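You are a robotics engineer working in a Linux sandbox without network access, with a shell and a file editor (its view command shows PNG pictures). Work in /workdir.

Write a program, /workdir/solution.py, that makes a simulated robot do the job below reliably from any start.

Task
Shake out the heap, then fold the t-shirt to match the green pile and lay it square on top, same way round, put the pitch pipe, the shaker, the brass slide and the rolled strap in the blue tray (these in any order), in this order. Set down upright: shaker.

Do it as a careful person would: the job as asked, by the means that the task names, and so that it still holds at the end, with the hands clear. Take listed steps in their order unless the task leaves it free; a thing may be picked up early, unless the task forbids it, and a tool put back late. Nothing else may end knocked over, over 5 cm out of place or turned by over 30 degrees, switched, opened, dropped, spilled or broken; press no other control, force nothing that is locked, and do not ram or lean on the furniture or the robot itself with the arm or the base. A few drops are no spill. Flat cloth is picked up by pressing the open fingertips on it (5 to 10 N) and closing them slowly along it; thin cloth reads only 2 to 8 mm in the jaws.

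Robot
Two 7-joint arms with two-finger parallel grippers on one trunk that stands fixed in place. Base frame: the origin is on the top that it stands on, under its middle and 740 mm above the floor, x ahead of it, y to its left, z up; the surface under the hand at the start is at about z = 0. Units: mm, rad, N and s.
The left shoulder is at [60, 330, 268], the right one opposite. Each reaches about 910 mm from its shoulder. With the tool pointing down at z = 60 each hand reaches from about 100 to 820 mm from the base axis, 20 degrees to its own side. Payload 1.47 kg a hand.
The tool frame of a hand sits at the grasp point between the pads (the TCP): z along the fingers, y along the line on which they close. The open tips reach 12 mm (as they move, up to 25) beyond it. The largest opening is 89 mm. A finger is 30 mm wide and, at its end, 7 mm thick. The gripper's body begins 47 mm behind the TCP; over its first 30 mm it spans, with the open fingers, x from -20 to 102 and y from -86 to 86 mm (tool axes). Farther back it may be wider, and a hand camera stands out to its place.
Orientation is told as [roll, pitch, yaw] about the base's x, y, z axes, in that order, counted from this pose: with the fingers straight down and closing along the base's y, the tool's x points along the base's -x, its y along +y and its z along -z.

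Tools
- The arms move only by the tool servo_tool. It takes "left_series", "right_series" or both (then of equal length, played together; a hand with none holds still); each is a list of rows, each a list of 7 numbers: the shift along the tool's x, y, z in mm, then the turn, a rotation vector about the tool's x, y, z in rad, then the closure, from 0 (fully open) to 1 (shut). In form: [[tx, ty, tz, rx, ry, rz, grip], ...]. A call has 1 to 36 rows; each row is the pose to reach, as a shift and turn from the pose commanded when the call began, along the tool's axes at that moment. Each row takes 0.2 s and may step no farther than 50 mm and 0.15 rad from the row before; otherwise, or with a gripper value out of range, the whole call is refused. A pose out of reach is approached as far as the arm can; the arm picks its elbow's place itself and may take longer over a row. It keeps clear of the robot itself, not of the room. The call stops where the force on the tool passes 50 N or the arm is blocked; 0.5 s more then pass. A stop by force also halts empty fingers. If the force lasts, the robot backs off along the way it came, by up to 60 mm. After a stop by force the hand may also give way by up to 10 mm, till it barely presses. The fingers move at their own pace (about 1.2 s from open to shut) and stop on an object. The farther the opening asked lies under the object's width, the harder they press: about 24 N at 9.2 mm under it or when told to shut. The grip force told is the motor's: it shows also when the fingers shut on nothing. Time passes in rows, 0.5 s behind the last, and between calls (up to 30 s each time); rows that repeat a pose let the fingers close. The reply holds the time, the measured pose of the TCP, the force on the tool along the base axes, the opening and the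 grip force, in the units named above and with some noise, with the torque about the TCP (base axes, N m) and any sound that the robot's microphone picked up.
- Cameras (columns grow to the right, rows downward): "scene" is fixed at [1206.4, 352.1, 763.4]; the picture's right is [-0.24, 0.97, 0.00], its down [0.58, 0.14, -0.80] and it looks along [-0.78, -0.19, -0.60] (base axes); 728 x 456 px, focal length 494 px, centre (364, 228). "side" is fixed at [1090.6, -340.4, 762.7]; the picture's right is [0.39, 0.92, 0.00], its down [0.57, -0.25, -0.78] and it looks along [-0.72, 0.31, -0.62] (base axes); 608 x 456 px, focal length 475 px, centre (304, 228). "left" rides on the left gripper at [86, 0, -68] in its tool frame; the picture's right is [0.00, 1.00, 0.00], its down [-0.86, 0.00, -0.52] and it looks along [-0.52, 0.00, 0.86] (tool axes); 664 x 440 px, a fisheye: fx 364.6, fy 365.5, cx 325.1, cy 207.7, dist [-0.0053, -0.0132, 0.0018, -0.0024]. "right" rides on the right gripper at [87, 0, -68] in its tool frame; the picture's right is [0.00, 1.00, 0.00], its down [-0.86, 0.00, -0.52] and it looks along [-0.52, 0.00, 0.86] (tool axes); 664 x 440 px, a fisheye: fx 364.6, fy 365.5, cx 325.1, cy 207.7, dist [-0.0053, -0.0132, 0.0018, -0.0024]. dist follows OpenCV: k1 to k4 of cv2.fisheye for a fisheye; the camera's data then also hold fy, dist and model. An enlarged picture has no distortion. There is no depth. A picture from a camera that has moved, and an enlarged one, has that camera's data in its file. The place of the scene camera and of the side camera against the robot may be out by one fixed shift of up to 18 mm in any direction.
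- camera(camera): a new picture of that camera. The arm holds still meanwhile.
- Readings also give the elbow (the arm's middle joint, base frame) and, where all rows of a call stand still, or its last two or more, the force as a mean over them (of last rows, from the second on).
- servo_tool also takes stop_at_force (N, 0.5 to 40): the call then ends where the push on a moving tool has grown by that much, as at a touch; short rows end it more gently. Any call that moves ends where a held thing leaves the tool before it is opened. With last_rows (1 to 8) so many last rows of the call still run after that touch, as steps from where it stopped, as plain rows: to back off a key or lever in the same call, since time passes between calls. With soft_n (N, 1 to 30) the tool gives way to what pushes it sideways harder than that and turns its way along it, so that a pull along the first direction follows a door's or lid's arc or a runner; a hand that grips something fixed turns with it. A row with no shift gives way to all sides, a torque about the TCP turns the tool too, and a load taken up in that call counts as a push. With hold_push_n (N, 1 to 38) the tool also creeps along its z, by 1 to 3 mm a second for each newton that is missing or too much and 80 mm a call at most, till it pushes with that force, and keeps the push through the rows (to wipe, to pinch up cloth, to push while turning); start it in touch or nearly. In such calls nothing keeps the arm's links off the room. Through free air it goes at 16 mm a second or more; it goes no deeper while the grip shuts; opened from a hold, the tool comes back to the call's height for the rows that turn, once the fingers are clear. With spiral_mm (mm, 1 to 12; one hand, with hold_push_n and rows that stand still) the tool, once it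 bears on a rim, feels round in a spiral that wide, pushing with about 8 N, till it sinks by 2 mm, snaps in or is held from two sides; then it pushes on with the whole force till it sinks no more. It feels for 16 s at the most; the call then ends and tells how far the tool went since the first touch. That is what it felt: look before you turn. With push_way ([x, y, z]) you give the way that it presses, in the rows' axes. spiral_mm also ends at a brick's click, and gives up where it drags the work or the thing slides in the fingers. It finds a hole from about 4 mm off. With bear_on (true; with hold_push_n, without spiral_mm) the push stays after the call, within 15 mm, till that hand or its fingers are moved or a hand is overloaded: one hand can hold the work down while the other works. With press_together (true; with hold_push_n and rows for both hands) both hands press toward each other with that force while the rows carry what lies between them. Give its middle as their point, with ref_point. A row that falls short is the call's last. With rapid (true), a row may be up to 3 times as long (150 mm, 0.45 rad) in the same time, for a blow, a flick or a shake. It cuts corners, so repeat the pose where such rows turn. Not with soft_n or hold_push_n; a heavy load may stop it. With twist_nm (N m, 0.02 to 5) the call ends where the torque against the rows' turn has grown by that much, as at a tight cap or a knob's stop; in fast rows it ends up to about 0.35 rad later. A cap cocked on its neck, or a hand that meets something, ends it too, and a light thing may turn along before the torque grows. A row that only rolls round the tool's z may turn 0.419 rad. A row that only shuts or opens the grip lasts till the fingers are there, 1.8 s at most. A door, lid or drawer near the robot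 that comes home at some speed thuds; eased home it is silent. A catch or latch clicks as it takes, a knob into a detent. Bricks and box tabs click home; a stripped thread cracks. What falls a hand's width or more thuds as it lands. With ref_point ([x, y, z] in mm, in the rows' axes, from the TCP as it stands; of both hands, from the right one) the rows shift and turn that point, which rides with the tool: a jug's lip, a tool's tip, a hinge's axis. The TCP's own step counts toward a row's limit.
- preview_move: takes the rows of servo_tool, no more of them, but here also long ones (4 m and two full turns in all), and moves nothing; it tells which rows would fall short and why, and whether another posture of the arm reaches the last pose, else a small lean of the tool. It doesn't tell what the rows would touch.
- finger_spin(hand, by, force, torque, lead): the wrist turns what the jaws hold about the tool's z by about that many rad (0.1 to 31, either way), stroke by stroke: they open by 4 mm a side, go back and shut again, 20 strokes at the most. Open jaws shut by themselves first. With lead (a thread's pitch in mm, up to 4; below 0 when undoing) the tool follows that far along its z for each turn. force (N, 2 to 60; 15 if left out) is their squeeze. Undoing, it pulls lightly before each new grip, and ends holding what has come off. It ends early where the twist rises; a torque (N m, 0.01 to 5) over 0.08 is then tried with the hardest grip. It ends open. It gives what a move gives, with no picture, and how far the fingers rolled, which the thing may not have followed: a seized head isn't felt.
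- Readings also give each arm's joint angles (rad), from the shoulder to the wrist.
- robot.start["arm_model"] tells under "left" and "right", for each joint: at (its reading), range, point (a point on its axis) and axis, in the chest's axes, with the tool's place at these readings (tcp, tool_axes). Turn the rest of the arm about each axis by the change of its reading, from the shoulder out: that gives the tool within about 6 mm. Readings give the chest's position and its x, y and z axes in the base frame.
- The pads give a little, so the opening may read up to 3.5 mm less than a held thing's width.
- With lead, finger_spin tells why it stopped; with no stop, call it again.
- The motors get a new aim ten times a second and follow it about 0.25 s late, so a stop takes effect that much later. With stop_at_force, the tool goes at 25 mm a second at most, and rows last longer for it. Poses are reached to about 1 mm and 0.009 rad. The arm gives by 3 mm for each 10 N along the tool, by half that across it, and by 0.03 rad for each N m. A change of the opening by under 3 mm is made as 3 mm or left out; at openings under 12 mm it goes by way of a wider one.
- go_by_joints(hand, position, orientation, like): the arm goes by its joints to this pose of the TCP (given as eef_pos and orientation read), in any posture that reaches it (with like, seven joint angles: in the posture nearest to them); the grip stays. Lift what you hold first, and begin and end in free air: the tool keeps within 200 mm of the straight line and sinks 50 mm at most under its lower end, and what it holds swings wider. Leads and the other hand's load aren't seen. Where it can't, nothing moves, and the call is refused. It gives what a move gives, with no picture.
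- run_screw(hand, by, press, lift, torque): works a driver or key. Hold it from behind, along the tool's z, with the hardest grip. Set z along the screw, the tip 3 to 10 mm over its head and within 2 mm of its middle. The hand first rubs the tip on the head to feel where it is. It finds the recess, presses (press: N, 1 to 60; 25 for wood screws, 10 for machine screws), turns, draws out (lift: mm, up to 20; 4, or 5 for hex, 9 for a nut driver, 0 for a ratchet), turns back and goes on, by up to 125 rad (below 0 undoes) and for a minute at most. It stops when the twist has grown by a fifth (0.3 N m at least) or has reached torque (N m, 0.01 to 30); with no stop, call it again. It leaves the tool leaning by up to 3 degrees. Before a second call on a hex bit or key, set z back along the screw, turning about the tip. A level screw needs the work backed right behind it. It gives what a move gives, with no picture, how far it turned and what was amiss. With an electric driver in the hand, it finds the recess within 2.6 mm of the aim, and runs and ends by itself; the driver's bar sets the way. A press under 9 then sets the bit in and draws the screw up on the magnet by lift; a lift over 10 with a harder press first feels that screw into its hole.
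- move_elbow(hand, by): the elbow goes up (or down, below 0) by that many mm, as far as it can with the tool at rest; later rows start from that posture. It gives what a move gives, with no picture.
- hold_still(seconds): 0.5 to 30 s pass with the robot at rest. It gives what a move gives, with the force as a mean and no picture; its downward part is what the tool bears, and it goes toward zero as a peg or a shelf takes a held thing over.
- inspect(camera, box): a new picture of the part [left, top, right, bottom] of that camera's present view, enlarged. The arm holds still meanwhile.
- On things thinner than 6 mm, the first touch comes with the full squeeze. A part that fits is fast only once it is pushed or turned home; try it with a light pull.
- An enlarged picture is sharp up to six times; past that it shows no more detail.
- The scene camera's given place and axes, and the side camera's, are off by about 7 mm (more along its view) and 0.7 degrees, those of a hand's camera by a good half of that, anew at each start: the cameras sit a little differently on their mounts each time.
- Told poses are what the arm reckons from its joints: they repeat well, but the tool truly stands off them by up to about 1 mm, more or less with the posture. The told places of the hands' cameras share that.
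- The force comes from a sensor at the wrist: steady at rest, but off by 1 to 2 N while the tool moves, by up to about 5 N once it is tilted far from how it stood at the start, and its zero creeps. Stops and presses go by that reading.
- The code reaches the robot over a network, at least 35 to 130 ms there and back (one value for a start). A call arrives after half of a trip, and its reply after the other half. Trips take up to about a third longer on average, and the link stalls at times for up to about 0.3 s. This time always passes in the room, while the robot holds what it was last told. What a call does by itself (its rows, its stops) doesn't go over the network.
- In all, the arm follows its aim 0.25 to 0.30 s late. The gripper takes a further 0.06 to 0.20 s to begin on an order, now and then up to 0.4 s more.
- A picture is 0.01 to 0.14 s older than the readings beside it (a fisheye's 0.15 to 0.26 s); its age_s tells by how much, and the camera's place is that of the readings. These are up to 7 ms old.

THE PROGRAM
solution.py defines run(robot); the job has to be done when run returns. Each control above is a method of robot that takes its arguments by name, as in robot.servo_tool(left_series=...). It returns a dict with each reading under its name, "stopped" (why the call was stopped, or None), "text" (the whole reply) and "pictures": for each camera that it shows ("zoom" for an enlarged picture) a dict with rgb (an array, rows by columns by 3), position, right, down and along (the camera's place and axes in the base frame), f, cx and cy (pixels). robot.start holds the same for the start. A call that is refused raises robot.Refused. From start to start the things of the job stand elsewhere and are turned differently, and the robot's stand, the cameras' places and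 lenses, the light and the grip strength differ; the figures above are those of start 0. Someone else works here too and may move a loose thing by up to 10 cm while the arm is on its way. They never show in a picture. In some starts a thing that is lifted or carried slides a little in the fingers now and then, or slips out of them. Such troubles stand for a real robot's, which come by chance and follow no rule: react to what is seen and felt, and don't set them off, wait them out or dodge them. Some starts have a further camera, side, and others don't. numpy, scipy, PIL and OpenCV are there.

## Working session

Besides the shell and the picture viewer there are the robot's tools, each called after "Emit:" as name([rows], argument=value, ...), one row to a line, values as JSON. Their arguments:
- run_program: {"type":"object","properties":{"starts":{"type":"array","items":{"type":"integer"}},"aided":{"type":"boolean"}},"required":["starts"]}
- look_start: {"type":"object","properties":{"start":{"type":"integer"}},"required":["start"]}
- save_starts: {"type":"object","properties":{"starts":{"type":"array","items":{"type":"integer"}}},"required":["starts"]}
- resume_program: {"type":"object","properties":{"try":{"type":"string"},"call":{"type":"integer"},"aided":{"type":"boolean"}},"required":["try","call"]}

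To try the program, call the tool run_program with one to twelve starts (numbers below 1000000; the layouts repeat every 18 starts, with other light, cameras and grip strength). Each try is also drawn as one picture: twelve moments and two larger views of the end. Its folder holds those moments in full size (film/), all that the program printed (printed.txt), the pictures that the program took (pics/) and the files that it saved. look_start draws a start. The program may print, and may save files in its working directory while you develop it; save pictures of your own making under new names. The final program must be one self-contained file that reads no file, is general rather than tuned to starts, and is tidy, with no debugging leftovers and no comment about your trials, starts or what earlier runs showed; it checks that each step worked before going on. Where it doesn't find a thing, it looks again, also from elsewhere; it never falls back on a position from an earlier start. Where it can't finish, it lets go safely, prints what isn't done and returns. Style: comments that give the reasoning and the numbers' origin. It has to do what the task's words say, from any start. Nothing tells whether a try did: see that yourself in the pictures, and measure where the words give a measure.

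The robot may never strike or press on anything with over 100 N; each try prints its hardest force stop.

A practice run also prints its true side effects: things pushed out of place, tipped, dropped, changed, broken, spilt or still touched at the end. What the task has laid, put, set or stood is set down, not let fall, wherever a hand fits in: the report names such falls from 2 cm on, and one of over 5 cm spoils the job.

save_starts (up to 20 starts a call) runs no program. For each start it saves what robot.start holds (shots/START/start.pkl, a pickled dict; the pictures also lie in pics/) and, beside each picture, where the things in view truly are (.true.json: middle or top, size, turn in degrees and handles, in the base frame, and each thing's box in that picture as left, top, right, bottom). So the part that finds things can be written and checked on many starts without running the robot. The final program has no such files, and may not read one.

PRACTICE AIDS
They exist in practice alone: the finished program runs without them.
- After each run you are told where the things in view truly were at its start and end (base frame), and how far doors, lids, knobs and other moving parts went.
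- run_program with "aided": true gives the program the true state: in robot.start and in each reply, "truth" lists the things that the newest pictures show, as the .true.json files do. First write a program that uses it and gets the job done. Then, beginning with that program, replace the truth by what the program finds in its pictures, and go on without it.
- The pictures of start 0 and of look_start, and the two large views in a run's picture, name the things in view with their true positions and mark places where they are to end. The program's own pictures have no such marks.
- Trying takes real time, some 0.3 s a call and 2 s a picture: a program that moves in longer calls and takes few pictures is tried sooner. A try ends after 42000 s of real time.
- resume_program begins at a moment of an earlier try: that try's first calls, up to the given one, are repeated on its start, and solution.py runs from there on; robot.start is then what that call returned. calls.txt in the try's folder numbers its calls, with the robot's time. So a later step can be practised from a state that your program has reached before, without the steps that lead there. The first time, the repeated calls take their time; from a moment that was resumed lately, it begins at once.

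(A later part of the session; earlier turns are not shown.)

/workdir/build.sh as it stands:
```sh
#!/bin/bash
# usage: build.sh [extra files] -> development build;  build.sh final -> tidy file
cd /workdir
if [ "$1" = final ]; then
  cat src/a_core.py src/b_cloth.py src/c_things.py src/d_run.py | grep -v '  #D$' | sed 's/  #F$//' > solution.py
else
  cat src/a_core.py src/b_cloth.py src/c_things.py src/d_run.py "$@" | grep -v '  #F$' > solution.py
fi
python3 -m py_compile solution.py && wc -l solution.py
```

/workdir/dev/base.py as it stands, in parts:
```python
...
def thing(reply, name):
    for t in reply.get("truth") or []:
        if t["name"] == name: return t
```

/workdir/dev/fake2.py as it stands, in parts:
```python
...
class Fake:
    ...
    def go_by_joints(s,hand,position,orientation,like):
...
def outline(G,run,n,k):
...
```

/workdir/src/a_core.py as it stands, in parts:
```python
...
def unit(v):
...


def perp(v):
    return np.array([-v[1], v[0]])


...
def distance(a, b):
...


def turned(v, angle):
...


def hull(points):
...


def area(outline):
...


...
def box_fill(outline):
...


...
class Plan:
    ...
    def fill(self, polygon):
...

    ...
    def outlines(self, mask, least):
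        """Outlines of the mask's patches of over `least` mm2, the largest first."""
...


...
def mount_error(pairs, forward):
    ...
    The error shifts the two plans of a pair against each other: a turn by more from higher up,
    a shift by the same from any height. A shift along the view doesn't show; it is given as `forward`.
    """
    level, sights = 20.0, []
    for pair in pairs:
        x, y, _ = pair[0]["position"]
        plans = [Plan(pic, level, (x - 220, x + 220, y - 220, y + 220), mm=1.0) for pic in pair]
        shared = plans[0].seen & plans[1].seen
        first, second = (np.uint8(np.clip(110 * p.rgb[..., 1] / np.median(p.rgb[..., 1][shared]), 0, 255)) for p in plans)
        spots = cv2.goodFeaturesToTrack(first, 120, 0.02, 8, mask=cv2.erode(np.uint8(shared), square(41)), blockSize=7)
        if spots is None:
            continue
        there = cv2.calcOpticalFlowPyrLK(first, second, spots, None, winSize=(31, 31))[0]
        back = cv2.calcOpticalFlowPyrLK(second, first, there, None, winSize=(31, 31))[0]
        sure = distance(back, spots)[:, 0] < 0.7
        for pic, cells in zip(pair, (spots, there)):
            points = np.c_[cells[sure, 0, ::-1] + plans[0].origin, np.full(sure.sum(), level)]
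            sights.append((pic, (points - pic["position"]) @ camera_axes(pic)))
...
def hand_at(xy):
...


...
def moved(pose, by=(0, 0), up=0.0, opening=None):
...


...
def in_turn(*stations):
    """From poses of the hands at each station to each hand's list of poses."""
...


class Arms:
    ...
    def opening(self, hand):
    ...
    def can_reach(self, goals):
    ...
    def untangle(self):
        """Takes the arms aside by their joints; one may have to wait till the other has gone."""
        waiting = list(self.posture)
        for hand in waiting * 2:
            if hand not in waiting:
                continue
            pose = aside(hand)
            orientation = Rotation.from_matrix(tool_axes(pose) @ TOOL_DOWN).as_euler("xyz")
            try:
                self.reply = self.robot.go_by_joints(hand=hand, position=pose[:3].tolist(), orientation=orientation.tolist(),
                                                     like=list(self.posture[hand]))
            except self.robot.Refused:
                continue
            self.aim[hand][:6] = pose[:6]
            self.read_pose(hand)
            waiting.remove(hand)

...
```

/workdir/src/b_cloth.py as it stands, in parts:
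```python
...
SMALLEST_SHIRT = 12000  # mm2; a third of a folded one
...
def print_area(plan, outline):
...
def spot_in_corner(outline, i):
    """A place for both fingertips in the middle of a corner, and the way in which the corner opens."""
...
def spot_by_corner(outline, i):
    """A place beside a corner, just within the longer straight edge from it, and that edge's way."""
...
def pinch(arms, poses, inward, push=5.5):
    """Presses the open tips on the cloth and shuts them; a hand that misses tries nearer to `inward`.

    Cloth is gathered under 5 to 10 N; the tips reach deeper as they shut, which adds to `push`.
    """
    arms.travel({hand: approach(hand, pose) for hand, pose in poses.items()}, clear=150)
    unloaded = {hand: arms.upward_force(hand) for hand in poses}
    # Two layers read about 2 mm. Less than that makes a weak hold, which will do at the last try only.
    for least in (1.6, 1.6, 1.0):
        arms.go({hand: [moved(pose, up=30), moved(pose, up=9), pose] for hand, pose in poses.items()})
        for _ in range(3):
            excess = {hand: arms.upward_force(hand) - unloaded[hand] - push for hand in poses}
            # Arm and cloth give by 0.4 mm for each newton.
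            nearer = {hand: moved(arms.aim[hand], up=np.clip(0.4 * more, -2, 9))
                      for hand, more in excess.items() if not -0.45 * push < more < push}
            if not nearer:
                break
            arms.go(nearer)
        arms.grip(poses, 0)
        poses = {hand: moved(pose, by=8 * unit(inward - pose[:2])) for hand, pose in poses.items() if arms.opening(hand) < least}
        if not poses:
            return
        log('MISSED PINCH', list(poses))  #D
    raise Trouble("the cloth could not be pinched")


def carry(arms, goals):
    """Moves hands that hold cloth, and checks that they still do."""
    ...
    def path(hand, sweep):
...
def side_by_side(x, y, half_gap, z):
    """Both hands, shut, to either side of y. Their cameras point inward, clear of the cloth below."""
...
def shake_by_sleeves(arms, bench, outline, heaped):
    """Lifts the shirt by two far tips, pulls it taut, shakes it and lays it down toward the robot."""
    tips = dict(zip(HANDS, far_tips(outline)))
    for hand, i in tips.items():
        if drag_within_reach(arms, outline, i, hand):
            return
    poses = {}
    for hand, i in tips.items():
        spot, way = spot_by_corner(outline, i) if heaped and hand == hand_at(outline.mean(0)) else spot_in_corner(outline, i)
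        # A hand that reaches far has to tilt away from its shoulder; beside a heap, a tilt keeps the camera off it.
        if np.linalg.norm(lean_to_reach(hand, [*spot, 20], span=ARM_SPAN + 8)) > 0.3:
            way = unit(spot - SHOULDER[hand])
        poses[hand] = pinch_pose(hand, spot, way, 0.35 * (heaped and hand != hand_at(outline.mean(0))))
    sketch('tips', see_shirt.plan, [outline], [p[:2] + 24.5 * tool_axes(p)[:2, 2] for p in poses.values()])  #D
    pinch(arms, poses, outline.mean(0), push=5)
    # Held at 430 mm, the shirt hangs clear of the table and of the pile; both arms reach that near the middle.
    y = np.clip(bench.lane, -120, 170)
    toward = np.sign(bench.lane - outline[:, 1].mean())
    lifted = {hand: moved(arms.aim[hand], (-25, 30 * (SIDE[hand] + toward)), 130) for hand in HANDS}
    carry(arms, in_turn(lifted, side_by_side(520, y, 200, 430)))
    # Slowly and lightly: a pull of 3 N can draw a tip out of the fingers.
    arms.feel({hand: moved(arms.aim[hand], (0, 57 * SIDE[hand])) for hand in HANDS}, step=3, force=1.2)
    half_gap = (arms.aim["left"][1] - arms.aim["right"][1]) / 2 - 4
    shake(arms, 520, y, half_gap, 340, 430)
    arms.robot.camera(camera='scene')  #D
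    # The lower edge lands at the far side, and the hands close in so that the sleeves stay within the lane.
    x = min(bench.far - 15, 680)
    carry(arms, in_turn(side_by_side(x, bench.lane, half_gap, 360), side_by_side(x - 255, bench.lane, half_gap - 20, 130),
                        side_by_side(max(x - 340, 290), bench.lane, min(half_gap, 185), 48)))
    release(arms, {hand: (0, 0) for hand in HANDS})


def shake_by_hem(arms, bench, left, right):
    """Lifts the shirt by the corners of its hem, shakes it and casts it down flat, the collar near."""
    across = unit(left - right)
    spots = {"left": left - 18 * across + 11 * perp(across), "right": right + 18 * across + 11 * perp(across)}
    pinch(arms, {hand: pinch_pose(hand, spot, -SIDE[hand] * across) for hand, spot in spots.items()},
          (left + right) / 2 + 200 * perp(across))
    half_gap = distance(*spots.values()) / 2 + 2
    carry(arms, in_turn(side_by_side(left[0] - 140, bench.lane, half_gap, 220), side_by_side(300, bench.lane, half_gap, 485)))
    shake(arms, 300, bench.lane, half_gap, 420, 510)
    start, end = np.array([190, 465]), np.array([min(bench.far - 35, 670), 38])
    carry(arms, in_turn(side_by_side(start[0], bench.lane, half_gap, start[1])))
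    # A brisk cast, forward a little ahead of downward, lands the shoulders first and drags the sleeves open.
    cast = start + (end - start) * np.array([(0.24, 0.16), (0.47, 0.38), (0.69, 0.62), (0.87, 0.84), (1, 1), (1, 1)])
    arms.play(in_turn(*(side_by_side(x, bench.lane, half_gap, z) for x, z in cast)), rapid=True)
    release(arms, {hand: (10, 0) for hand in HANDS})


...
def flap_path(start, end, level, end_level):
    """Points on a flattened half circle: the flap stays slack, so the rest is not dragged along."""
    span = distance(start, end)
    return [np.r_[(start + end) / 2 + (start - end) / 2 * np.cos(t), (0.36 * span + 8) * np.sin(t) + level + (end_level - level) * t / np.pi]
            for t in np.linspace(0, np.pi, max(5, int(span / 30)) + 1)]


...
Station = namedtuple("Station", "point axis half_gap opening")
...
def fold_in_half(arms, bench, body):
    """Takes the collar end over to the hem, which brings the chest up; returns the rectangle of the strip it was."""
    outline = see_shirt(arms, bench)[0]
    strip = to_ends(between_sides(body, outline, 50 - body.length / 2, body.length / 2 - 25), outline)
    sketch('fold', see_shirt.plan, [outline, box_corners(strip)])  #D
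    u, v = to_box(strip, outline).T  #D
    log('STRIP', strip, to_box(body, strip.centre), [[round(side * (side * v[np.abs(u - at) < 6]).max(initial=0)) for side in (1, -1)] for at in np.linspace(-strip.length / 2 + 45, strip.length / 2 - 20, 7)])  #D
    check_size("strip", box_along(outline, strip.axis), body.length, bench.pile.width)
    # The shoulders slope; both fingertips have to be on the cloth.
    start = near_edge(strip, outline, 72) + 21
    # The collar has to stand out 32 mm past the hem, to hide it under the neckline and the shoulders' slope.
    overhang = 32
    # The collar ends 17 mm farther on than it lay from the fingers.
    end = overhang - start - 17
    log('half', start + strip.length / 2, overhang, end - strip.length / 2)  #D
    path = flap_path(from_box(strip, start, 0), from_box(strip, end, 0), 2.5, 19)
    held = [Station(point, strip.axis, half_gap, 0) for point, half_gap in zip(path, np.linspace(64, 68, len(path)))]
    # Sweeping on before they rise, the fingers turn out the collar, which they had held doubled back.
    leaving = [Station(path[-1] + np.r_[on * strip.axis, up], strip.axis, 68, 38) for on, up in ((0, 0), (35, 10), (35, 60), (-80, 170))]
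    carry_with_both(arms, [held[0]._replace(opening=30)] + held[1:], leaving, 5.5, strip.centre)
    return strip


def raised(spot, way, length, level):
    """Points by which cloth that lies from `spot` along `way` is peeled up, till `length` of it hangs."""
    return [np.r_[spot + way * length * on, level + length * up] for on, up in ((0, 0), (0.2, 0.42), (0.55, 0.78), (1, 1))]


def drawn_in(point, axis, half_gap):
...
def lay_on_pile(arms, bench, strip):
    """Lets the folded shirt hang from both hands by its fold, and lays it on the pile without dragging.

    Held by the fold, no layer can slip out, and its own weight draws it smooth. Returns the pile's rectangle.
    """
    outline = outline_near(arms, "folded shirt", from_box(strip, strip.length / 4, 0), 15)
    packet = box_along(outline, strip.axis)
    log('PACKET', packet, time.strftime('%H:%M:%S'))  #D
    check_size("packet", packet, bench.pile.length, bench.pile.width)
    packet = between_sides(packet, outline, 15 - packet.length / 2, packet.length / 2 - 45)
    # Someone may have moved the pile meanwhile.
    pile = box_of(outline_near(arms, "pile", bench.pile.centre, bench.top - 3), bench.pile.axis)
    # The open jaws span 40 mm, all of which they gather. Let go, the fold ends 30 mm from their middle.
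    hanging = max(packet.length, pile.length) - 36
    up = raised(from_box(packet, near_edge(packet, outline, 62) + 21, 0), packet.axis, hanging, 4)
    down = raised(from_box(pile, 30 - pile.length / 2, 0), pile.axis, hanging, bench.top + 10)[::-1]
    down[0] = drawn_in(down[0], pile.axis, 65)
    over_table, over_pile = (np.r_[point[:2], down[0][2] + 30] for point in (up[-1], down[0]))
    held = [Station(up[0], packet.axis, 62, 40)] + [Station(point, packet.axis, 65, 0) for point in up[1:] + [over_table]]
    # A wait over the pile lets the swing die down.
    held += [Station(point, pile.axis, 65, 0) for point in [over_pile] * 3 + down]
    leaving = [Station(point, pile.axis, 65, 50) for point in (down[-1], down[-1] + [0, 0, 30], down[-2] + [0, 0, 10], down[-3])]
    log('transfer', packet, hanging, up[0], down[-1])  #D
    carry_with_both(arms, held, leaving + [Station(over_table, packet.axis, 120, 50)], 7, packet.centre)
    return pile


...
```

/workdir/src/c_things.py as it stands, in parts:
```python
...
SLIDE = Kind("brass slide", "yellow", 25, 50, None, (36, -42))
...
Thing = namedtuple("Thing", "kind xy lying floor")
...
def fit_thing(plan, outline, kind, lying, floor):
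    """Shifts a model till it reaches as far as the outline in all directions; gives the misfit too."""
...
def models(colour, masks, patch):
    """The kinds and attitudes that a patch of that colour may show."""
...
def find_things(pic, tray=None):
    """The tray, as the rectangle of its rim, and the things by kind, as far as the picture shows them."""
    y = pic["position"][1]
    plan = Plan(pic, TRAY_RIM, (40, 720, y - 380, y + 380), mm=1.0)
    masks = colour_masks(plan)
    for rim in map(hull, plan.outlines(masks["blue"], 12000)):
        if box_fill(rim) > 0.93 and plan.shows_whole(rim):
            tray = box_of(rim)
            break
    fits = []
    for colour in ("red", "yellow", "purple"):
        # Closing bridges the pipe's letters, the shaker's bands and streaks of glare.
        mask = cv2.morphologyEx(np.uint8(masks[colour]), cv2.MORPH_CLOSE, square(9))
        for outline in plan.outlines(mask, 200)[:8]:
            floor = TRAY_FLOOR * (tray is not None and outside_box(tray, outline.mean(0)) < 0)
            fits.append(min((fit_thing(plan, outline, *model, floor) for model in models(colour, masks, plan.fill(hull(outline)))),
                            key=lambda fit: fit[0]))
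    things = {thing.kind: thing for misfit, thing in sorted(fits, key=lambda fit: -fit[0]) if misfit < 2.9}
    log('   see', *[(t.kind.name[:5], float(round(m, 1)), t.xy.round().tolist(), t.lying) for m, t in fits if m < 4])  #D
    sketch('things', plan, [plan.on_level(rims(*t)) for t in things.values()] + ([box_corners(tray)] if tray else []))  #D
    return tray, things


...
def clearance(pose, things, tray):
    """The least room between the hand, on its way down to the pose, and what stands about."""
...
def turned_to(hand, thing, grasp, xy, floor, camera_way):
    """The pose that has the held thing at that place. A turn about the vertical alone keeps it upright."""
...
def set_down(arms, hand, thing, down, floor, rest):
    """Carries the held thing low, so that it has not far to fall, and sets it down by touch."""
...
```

```bash
cd /workdir && sed -n 1130,1383p solution.py
```

```text
    for shift, height in (((0, 0), 450), ((-60, 170), 450), ((-60, -190), 450), ((-90, 0), 400), ((40, 0), 620)):
        tray, seen = find_things(arms.look(about + shift, height, hand), tray)
        things = {**seen, **things}
        if tray and len(things) == len(KINDS):
            break
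    if tray is None:
        raise Trouble("the tray was not found")
    return tray, things


def footprint(thing):
    """Radius and height of the room that a thing takes."""
    kind = thing.kind
    if thing.lying is None:
        return kind.diameter / 2, kind.height
    return np.hypot(kind.diameter, kind.height) / 2, kind.diameter


def clearance(pose, things, tray):
    """The least room between the hand, on its way down to the pose, and what stands about."""
    opening = (1 - pose[6]) * FULL_OPENING
    # Fingers are 7 mm thick at the tip and widen toward their links; the camera's bracket reaches
    # 102 mm to the side, 47 mm behind the TCP.
    points = [(x, side * (opening / 2 + out * thick), tip_depth(opening) - back)
              for back, thick in ((0, 7), (15, 10), (30, 13), (45, 22), (60, 36))
              for x in (-FINGER_HALF_WIDTH, 0, FINGER_HALF_WIDTH) for side in (1, -1) for out in (0, 1)]
    points += [(x, y, -47) for x in (50, 75, 102) for y in (-20, 0, 20)]
    points = pose[:3] + np.array(points) @ tool_axes(pose).T
    xy, z = points[:, :2], points[:, 2]
    rooms = [np.maximum(np.abs(outside_box(tray, xy) + 2) - 2, z - TRAY_RIM)]
    rooms += [distance(xy, foot) - BASE_PLATE for foot in SHOULDER.values()]
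    for thing in things:
        radius, height = footprint(thing)
        rooms.append(np.maximum(distance(xy, thing.xy) - radius, z - height - TRAY_FLOOR))
    return np.min(rooms)


def grasp_pose(hand, thing, camera_way, tilt):
    """Open fingers round a thing. They tilt in their own plane only, so they still meet it flat."""
    kind = thing.kind
    # The tips' lowest edge stays 4 mm off the floor, and the pads meet the thing 10 mm above the tips.
    tips = max((kind.height - GRIP_DEPTH) * (thing.lying is None), 4 + FINGER_HALF_WIDTH * np.sin(abs(tilt)))
    pose = make_pose(hand, [*thing.xy, 0], camera_way, kind.diameter + 17, tilt * camera_way)
    pad = np.r_[thing.xy, thing.floor + tips + 10]
    pose[:3] = pad - (tip_depth(kind.diameter) - 10) * tool_axes(pose)[:, 2]
    return pose


def others(things, thing):
    return [t for t in things.values() if t is not thing]


def plan_grasp(arms, hand, wanted, things, tray):
    """One of the wanted things and the grasp with the most room that the arm can reach."""
    def doubts(pose):
        """A grasp at the very limit of the arm may fall short; one that is called for again has failed."""
        strained = distance(reaching(hand, pose)[3:5], pose[3:5]) > 0
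        return strained + sum(distance(pose[:2], old[:2]) < 10 and distance(pose[3:5], old[3:5]) < 0.1 for old in arms.grasps)

    options = []
    for thing in wanted:
        for camera_way in AROUND if thing.lying is None else (thing.lying, -thing.lying):
            for tilt in (0, -0.2, -0.35, 0.3, 0.55):
                pose = grasp_pose(hand, thing, camera_way, tilt)
                # Over 10 mm of room is enough; then an upright hand and a short way to the tray count.
                worth = (min(clearance(pose, others(things, thing), tray), 10) - 8 * abs(tilt) + camera_way @ tray.axis
                         - distance(thing.xy, tray.centre) / 40 - 6 * doubts(pose))
                options.append((worth, thing, camera_way, tilt, pose))
    for worth, thing, camera_way, tilt, pose in sorted(options, key=lambda option: -option[0])[:80]:
        if arms.can_reach({hand: [moved(pose, up=100), pose]}):
            arms.grasps.append(pose)
            return thing, camera_way, pose
    raise Trouble("no way was found to take the " + wanted[0].kind.name)


def still_there(pic, thing):
    """Whether the thing's colour shows over most of where it should."""
    x, y = thing.xy
    plan = Plan(pic, TRAY_RIM, (x - 150, x + 150, y - 150, y + 150), mm=1.0)
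    share = colour_masks(plan)[thing.kind.colour][plan.fill(hull(plan.on_level(rims(*thing))))].mean()
    return share > 0.4


def pick_up(arms, hand, thing, grasp):
    """Takes the thing after a last look from just above it."""
    kind = thing.kind
    arms.hurry({hand: [moved(grasp, up=100)] * 2})
    if not still_there(arms.picture(hand), thing):
        raise Trouble("the " + kind.name + " has moved")
    arms.go({hand: moved(grasp, up=thing.floor + footprint(thing)[1] - grasp[2] + 35)})
    if arms.feel({hand: grasp}, step=5, force=6) or arms.aim[hand][2] > grasp[2] + 5:
        raise Trouble("the fingers did not get down beside the " + kind.name)
    arms.grip([hand], 0)
    if abs(arms.opening(hand) - kind.diameter) > 7:
        raise Trouble("the " + kind.name + " was missed")


def turned_to(hand, thing, grasp, xy, floor, camera_way):
    """The pose that has the held thing at that place. A turn about the vertical alone keeps it upright."""
    turn = yaw_for(hand, xy, camera_way) - grasp[5]
    return np.r_[xy + turned(grasp[:2] - thing.xy, turn), grasp[2] + floor - thing.floor, turned(grasp[3:5], turn), grasp[5] + turn, 1]


def set_down(arms, hand, thing, down, floor, rest):
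    """Carries the held thing low, so that it has not far to fall, and sets it down by touch."""
    kind = thing.kind
    route = np.linspace(thing.xy, down[:2], 30)
    over = max([TRAY_RIM] + [footprint(t)[1] + t.floor for t in rest
                             if distance(route, t.xy).min() < footprint(t)[0] + footprint(thing)[0] + 14]) + HEADROOM
    arms.go({hand: [moved(arms.aim[hand], up=over - thing.floor)] * 2 + [moved(down, up=over - floor)] * 2}, step=35)
    if arms.opening(hand) < kind.diameter - 7:
        raise Trouble("the " + kind.name + " slipped out")
    arms.feel({hand: moved(down, up=-6)}, step=3, force=3)
    arms.grip([hand], kind.diameter + 10)
    arms.go({hand: moved(arms.aim[hand], up=70)})


def free_slot(thing, rest, tray):
    """The thing's own place in the tray or, if another has landed there, the place with the most room."""
    def room(xy):
        return min([distance(xy, t.xy) - footprint(t)[0] for t in rest], default=np.inf)

    slot = from_box(tray, *thing.kind.slot)
    if room(slot) > thing.kind.diameter / 2 + 6:
        return slot
    grid = [from_box(tray, u, v) for u, v in product(range(-48, 49, 4), repeat=2)]
    return max(grid, key=lambda xy: min(room(xy), -outside_box(tray, xy) - 4))


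def put_in_tray(arms, hand, wanted, things, tray):
    thing, _, grasp = plan_grasp(arms, hand, wanted, things, tray)
    pick_up(arms, hand, thing, grasp)
    rest = others(things, thing)
    down = turned_to(hand, thing, grasp, free_slot(thing, rest, tray), TRAY_FLOOR, tray.axis)
    set_down(arms, hand, thing, down, TRAY_FLOOR, rest)


def stand_up(arms, hand, thing, foot, spot, things, tray):
    """Stands a fallen thing on a free spot; `foot` is a place toward which its lower end points.

    The hand takes it tilted as far as the camera's bracket allows, and swings through a right angle.
    Where there is no room for that grasp, it only lays the thing on the spot. Returns the new `foot`.
    """
    kind, rest = thing.kind, others(things, thing)
    upward = thing.lying * np.copysign(1, thing.lying @ (thing.xy - foot))
    outward = unit(spot - SHOULDER[hand])
    tilt = -0.55
    grasp = grasp_pose(hand, thing, upward, tilt)
    way = unit(outward + AHEAD)
    beside, above = (grasp[:2] - thing.xy) @ upward, grasp[2] - thing.floor - kind.diameter / 2
    down = make_pose(hand, [*(spot - above * way), kind.height / 2 + beside], way, 0, (tilt + np.pi / 2) * way)
    if clearance(grasp, rest, tray) > 4 and arms.can_reach({hand: [moved(grasp, up=100), grasp, moved(down, up=45), down]}):
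        pick_up(arms, hand, thing, grasp)
        set_down(arms, hand, thing, down, 0, rest)
        return spot
    _, camera_way, grasp = plan_grasp(arms, hand, [thing], things, tray)
    pick_up(arms, hand, thing, grasp)
    set_down(arms, hand, thing, turned_to(hand, thing, grasp, spot, 0, np.sign(camera_way @ upward) * perp(outward)), 0, rest)
    return spot - kind.height * perp(outward)


def in_tray(tray, thing):
    upright = thing.lying is None or thing.kind is not SHAKER
    return upright and outside_box(tray, thing.xy) < -thing.kind.diameter / 2 + 3


def fill_tray(arms, bench, about):
    """Puts the things in the tray one by one, with a new look each time; returns the kinds left out."""
    hand = hand_at(about)
    # The lane is empty by now. A hand that lies nearly level needs its work 560 mm or more from the shoulder.
    ahead = SHOULDER[hand][0] + np.sqrt(max(560 ** 2 - (SHOULDER[hand][1] - bench.lane) ** 2, 0))
    spot = np.array([min(max(ahead, 450), bench.far - 60), bench.lane])
    foot = about
    for tries_left in range(4 * len(KINDS), -1, -1):
        tray, things = survey_things(arms, hand, about + [50, 0])
        left_out = [kind for kind in KINDS if kind not in things or not in_tray(tray, things[kind])]
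        wanted = [things[kind] for kind in left_out if kind in things]
        if not wanted or not tries_left:
            return left_out
        places = [tray.centre] + [thing.xy for thing in things.values()]
        shaker = things.get(SHAKER)
        try:
            if shaker and shaker.lying is not None:
                places.append(spot)
                foot = stand_up(arms, hand, shaker, foot, spot, things, tray)
            else:
                # Should the shaker topple, its top will point away from where it stood.
                foot = shaker.xy if shaker else foot
                put_in_tray(arms, hand, wanted, things, tray)
        except Trouble as trouble:
            print("Trying again:", trouble)
            let_go(arms, bench)
        about = (np.min(places, 0) + np.max(places, 0)) / 2


# ---------------------------------------------------------------- the job

def feel_height(arms, xy):
    """The height of what lies there, by a light touch."""
    hand = hand_at(xy)
    arms.travel({hand: [make_pose(hand, [*xy, 130], AHEAD)] * 2})
    if not arms.feel({hand: moved(arms.aim[hand], up=-100)}, step=5, force=1.5):
        raise Trouble("the pile was not felt")
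    return arms.aim[hand][2] - tip_depth(0)


def survey(arms):
    """Finds the pile, the heap and the small things; returns the bench and the places of the other two."""
    greens, tray, things = [], None, {}
    for y in (-380, 380, 0, -600, 600):
        pic = arms.look(np.array([400, y]), 635)
        plan = Plan(pic, 30)
        if len(greens) < 2:
            # The pile is the squarer one, and shows its print.
            greens = sorted(plan.outlines(plan.green, SMALLEST_SHIRT)[:2], key=lambda o: -box_fill(o) - print_area(plan, o) / area(o))
        found, seen = find_things(pic)
        if found:
            tray, things = found, {**seen, **things}
        if len(greens) > 1 and len(things) > 2:
            break
    else:
        raise Trouble("the pile, the heap and the tray were not all found")
    pile, heap = greens
    places = np.array([thing.xy for thing in things.values()])
    about = (tray.centre + places.mean(0)) / 2
    arms.calibrate({hand_at(pile.mean(0)): pile.mean(0), other(hand_at(pile.mean(0))): about})
    top = feel_height(arms, box_of(pile).centre)
    # The outline is that of the top shirt's rounded edge, 3 mm lower.
    pile = pile_box(outline_near(arms, "pile", box_of(pile).centre, top - 3))
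    # The lane lies midway between the pile's board, 20 mm wider than the pile, and the small things,
    # but no farther from the board than the 245 mm that a sleeve reaches.
    side = np.sign(about[1] - pile.centre[1])
    board = (side * box_corners(pile)[:, 1]).max() + 20
    lane = side * min((board + (side * places[:, 1]).min() - 25) / 2, board + 245)
    far = see_shirt(arms, Bench(pile, top, lane, None), heap.mean(0) + [25, 0], 420)[0][:, 0].max()
    return Bench(pile, top, lane, far), heap.mean(0) + [25, 0], about


def run(robot):
    undone = ["the shirt is not folded onto the pile", "the small things are not in the tray"]
    try:
        arms = Arms(robot)
        bench, heap, about = survey(arms)
        try:
            fold_shirt(arms, bench, heap)
            del undone[0]
        except Trouble as trouble:
            undone[0] += f" ({trouble})"
        left_out = fill_tray(arms, bench, about)
        undone[-1:] = [f"the {kind.name} was not seen in its place in the tray" for kind in left_out]
        arms.travel({})
    except (Trouble, robot.Refused) as trouble:
        print("Stopped:", trouble)
    print("Not done: " + "; ".join(undone) if undone else "Done.")
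```

```bash
cd /workdir && cp -r src src_021 && python3 - <<'EOF'
import re
def sub(path, old, new):
    s=open(path).read()
    assert s.count(old)==1, (path, old, s.count(old))
    open(path,'w').write(s.replace(old,new))
A,B,C,D='src/a_core.py','src/b_cloth.py','src/c_things.py','src/d_run.py'
sub(A,"""        first, second = (np.uint8(np.clip(110 * p.rgb[..., 1] / np.median(p.rgb[..., 1][shared]), 0, 255)) for p in plans)
""","""        greys = [plan.rgb[..., 1] for plan in plans]
        first, second = (np.uint8(np.clip(110 * grey / np.median(grey[shared]), 0, 255)) for grey in greys)
""")
sub(A,"""                self.reply = self.robot.go_by_joints(hand=hand, position=pose[:3].tolist(), orientation=orientation.tolist(),
                                                     like=list(self.posture[hand]))
""","""                self.reply = self.robot.go_by_joints(hand=hand, position=pose[:3].tolist(),
                                                     orientation=orientation.tolist(), like=list(self.posture[hand]))
""")
sub(B,"""        poses = {hand: moved(pose, by=8 * unit(inward - pose[:2])) for hand, pose in poses.items() if arms.opening(hand) < least}
""","""        poses = {hand: moved(pose, by=8 * unit(inward - pose[:2]))
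                 for hand, pose in poses.items() if arms.opening(hand) < least}
""")
sub(B,"""        spot, way = spot_by_corner(outline, i) if heaped and hand == hand_at(outline.mean(0)) else spot_in_corner(outline, i)
""","""        nearer = hand == hand_at(outline.mean(0))
        spot, way = spot_by_corner(outline, i) if heaped and nearer else spot_in_corner(outline, i)
""")
sub(B,"0.35 * (heaped and hand != hand_at(outline.mean(0))))","0.35 * (heaped and not nearer))")
sub(B,"""    carry(arms, in_turn(side_by_side(x, bench.lane, half_gap, 360), side_by_side(x - 255, bench.lane, half_gap - 20, 130),
""","""    carry(arms, in_turn(side_by_side(x, bench.lane, half_gap, 360),
                        side_by_side(x - 255, bench.lane, half_gap - 20, 130),
""")
sub(B,"""    carry(arms, in_turn(side_by_side(left[0] - 140, bench.lane, half_gap, 220), side_by_side(300, bench.lane, half_gap, 485)))
""","""    carry(arms, in_turn(side_by_side(left[0] - 140, bench.lane, half_gap, 220),
                        side_by_side(300, bench.lane, half_gap, 485)))
""")
sub(B,"""    return [np.r_[(start + end) / 2 + (start - end) / 2 * np.cos(t), (0.36 * span + 8) * np.sin(t) + level + (end_level - level) * t / np.pi]
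""","""    return [np.r_[(start + end) / 2 + (start - end) / 2 * np.cos(t),
                  (0.36 * span + 8) * np.sin(t) + level + (end_level - level) * t / np.pi]
""")
sub(B,"""    leaving = [Station(path[-1] + np.r_[on * strip.axis, up], strip.axis, 68, 38) for on, up in ((0, 0), (35, 10), (35, 60), (-80, 170))]
""","""    leaving = [Station(path[-1] + np.r_[on * strip.axis, up], strip.axis, 68, 38)
               for on, up in ((0, 0), (35, 10), (35, 60), (-80, 170))]
""")
sub(B,"""    return [np.r_[spot + way * length * on, level + length * up] for on, up in ((0, 0), (0.2, 0.42), (0.55, 0.78), (1, 1))]
""","""    return [np.r_[spot + way * length * on, level + length * up]
            for on, up in ((0, 0), (0.2, 0.42), (0.55, 0.78), (1, 1))]
""")
sub(B,"""    held = [Station(up[0], packet.axis, 62, 40)] + [Station(point, packet.axis, 65, 0) for point in up[1:] + [over_table]]
""","""    held = [Station(up[0], packet.axis, 62, 40)]
    held += [Station(point, packet.axis, 65, 0) for point in up[1:] + [over_table]]
""")
sub(B,"""    leaving = [Station(point, pile.axis, 65, 50) for point in (down[-1], down[-1] + [0, 0, 30], down[-2] + [0, 0, 10], down[-3])]
""","""    leaving = [Station(point, pile.axis, 65, 50)
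               for point in (down[-1], down[-1] + [0, 0, 30], down[-2] + [0, 0, 10], down[-3])]
""")
sub(C,"""    for rim in map(hull""","""    for rim in map(hull""")
sub(C,"""            fits.append(min((fit_thing(plan, outline, *model, floor) for model in models(colour, masks, plan.fill(hull(outline)))),
                            key=lambda fit: fit[0]))
""","""            tried = models(colour, masks, plan.fill(hull(outline)))
            fits.append(min((fit_thing(plan, outline, *model, floor) for model in tried), key=lambda fit: fit[0]))
""")
sub(C,"""        return strained + sum(distance(pose[:2], old[:2]) < 10 and distance(pose[3:5], old[3:5]) < 0.1 for old in arms.grasps)
""","""        return strained + sum(distance(pose[:2], old[:2]) < 10 and distance(pose[3:5], old[3:5]) < 0.1
                              for old in arms.grasps)
""")
sub(C,"""    return np.r_[xy + turned(grasp[:2] - thing.xy, turn), grasp[2] + floor - thing.floor, turned(grasp[3:5], turn), grasp[5] + turn, 1]
""","""    return np.r_[xy + turned(grasp[:2] - thing.xy, turn), grasp[2] + floor - thing.floor,
                 turned(grasp[3:5], turn), grasp[5] + turn, 1]
""")
sub(C,"""    if clearance(grasp, rest, tray) > 4 and arms.can_reach({hand: [moved(grasp, up=100), grasp, moved(down, up=45), down]}):
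""","""    swing = [moved(grasp, up=100), grasp, moved(down, up=45), down]
    if clearance(grasp, rest, tray) > 4 and arms.can_reach({hand: swing}):
""")
sub(C,"""    set_down(arms, hand, thing, turned_to(hand, thing, grasp, spot, 0, np.sign(camera_way @ upward) * perp(outward)), 0, rest)
""","""    down = turned_to(hand, thing, grasp, spot, 0, np.sign(camera_way @ upward) * perp(outward))
    set_down(arms, hand, thing, down, 0, rest)
""")
sub(D,"""            greens = sorted(plan.outlines(plan.green, SMALLEST_SHIRT)[:2], key=lambda o: -box_fill(o) - print_area(plan, o) / area(o))
""","""            greens = sorted(plan.outlines(plan.green, SMALLEST_SHIRT)[:2],
                            key=lambda outline: -box_fill(outline) - print_area(plan, outline) / area(outline))
""")
EOF
./build.sh final; awk 'length>120 {print FILENAME": "FNR": "length}' solution.py
python3 - <<'EOF'
import ast,re
src=open('/workdir/solution.py').read()
t=ast.parse(src)
names=[n.id for n in ast.walk(t) if isinstance(n,ast.Name) and isinstance(n.ctx,ast.Load)]+[n.attr for n in ast.walk(t) if isinstance(n,ast.Attribute)]
names=set(names)
for n in ast.walk(t):
    if isinstance(n,(ast.FunctionDef,ast.ClassDef)) and n.name not in names: print('unused def',n.name)
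    if isinstance(n,ast.FunctionDef):
        loads={m.id for m in ast.walk(n) if isinstance(m,ast.Name) and isinstance(m.ctx,ast.Load)}
        for m in ast.walk(n):
            if isinstance(m,ast.Name) and isinstance(m.ctx,ast.Store) and m.id not in loads and m.id!='_': print('unused local',n.name,m.id)
        for a in n.args.args:
            if a.arg not in loads: print('unused arg',n.name,a.arg)
for n in t.body:
    if isinstance(n,ast.Assign):
        for m in ast.walk(n):
            if isinstance(m,ast.Name) and isinstance(m.ctx,ast.Store) and m.id not in names: print('unused global',m.id)
L=src.split('\n')
for i,l in enumerate(L):
    if re.match(r'(def|class) |# -----',l) and not (L[i-1]=='' and L[i-2]=='' and L[i-3]!=''): 
        print('blank',i+1,l[:50])
    if l!=l.rstrip(): print('trail',i+1)
EOF
```

```text
1398 solution.py
solution.py: 1100: 123
unused def __init__
unused def __init__
blank 128 def square(size):
blank 256 def other(hand):
blank 651 def tip_pose(hand, point, camera_way, opening, lea
blank 740 def side_by_side(x, y, half_gap, z):
blank 1341 def feel_height(arms, xy):
```

```bash
cd /workdir && sed -n 1094,1106p solution.py
```

```text
    extent, xy = (outline @ AROUND.T).max(0), outline.mean(0)
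    for _ in range(5):
        gap = extent - (plan.on_level(rims(kind, xy, lying, floor)) @ AROUND.T).max(0)
        xy = xy + 1.8 * gap @ AROUND / len(AROUND)
    # Blur and the colour threshold widen or narrow an outline evenly, so that counts for half.
    # In doubt, the slide stands.
    return np.hypot(gap.std(), gap.mean() / 2) + 0.7 * (kind is SLIDE and lying is not None), Thing(kind, xy, lying, floor)


def models(colour, masks, patch):
    """The kinds and attitudes that a patch of that colour may show."""
    if colour != "yellow":
        return [(kind, None) for kind in KINDS if kind.colour == colour]
```

```bash
cd /workdir && python3 - <<'EOF'
p='src/c_things.py'
s=open(p).read()
old="""    # Blur and the colour threshold widen or narrow an outline evenly, so that counts for half.
    # In doubt, the slide stands.
    return np.hypot(gap.std(), gap.mean() / 2) + 0.7 * (kind is SLIDE and lying is not None), Thing(kind, xy, lying, floor)
"""
new="""    # Blur and the colour threshold widen or narrow an outline evenly, so that counts for half.
    # In doubt, the slide stands.
    misfit = np.hypot(gap.std(), gap.mean() / 2) + 0.7 * (kind is SLIDE and lying is not None)
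    return misfit, Thing(kind, xy, lying, floor)
"""
assert s.count(old)==1
open(p,'w').write(s.replace(old,new))
EOF
./build.sh final; awk 'length>120 {print FILENAME": "FNR": "length}' solution.py; time timeout 500 python3 dev/fake2.py $(seq 0 17) | grep -c Done
```

```text
1399 solution.py
18
real	0m30.998s
user	0m30.608s
sys	0m0.622s
```

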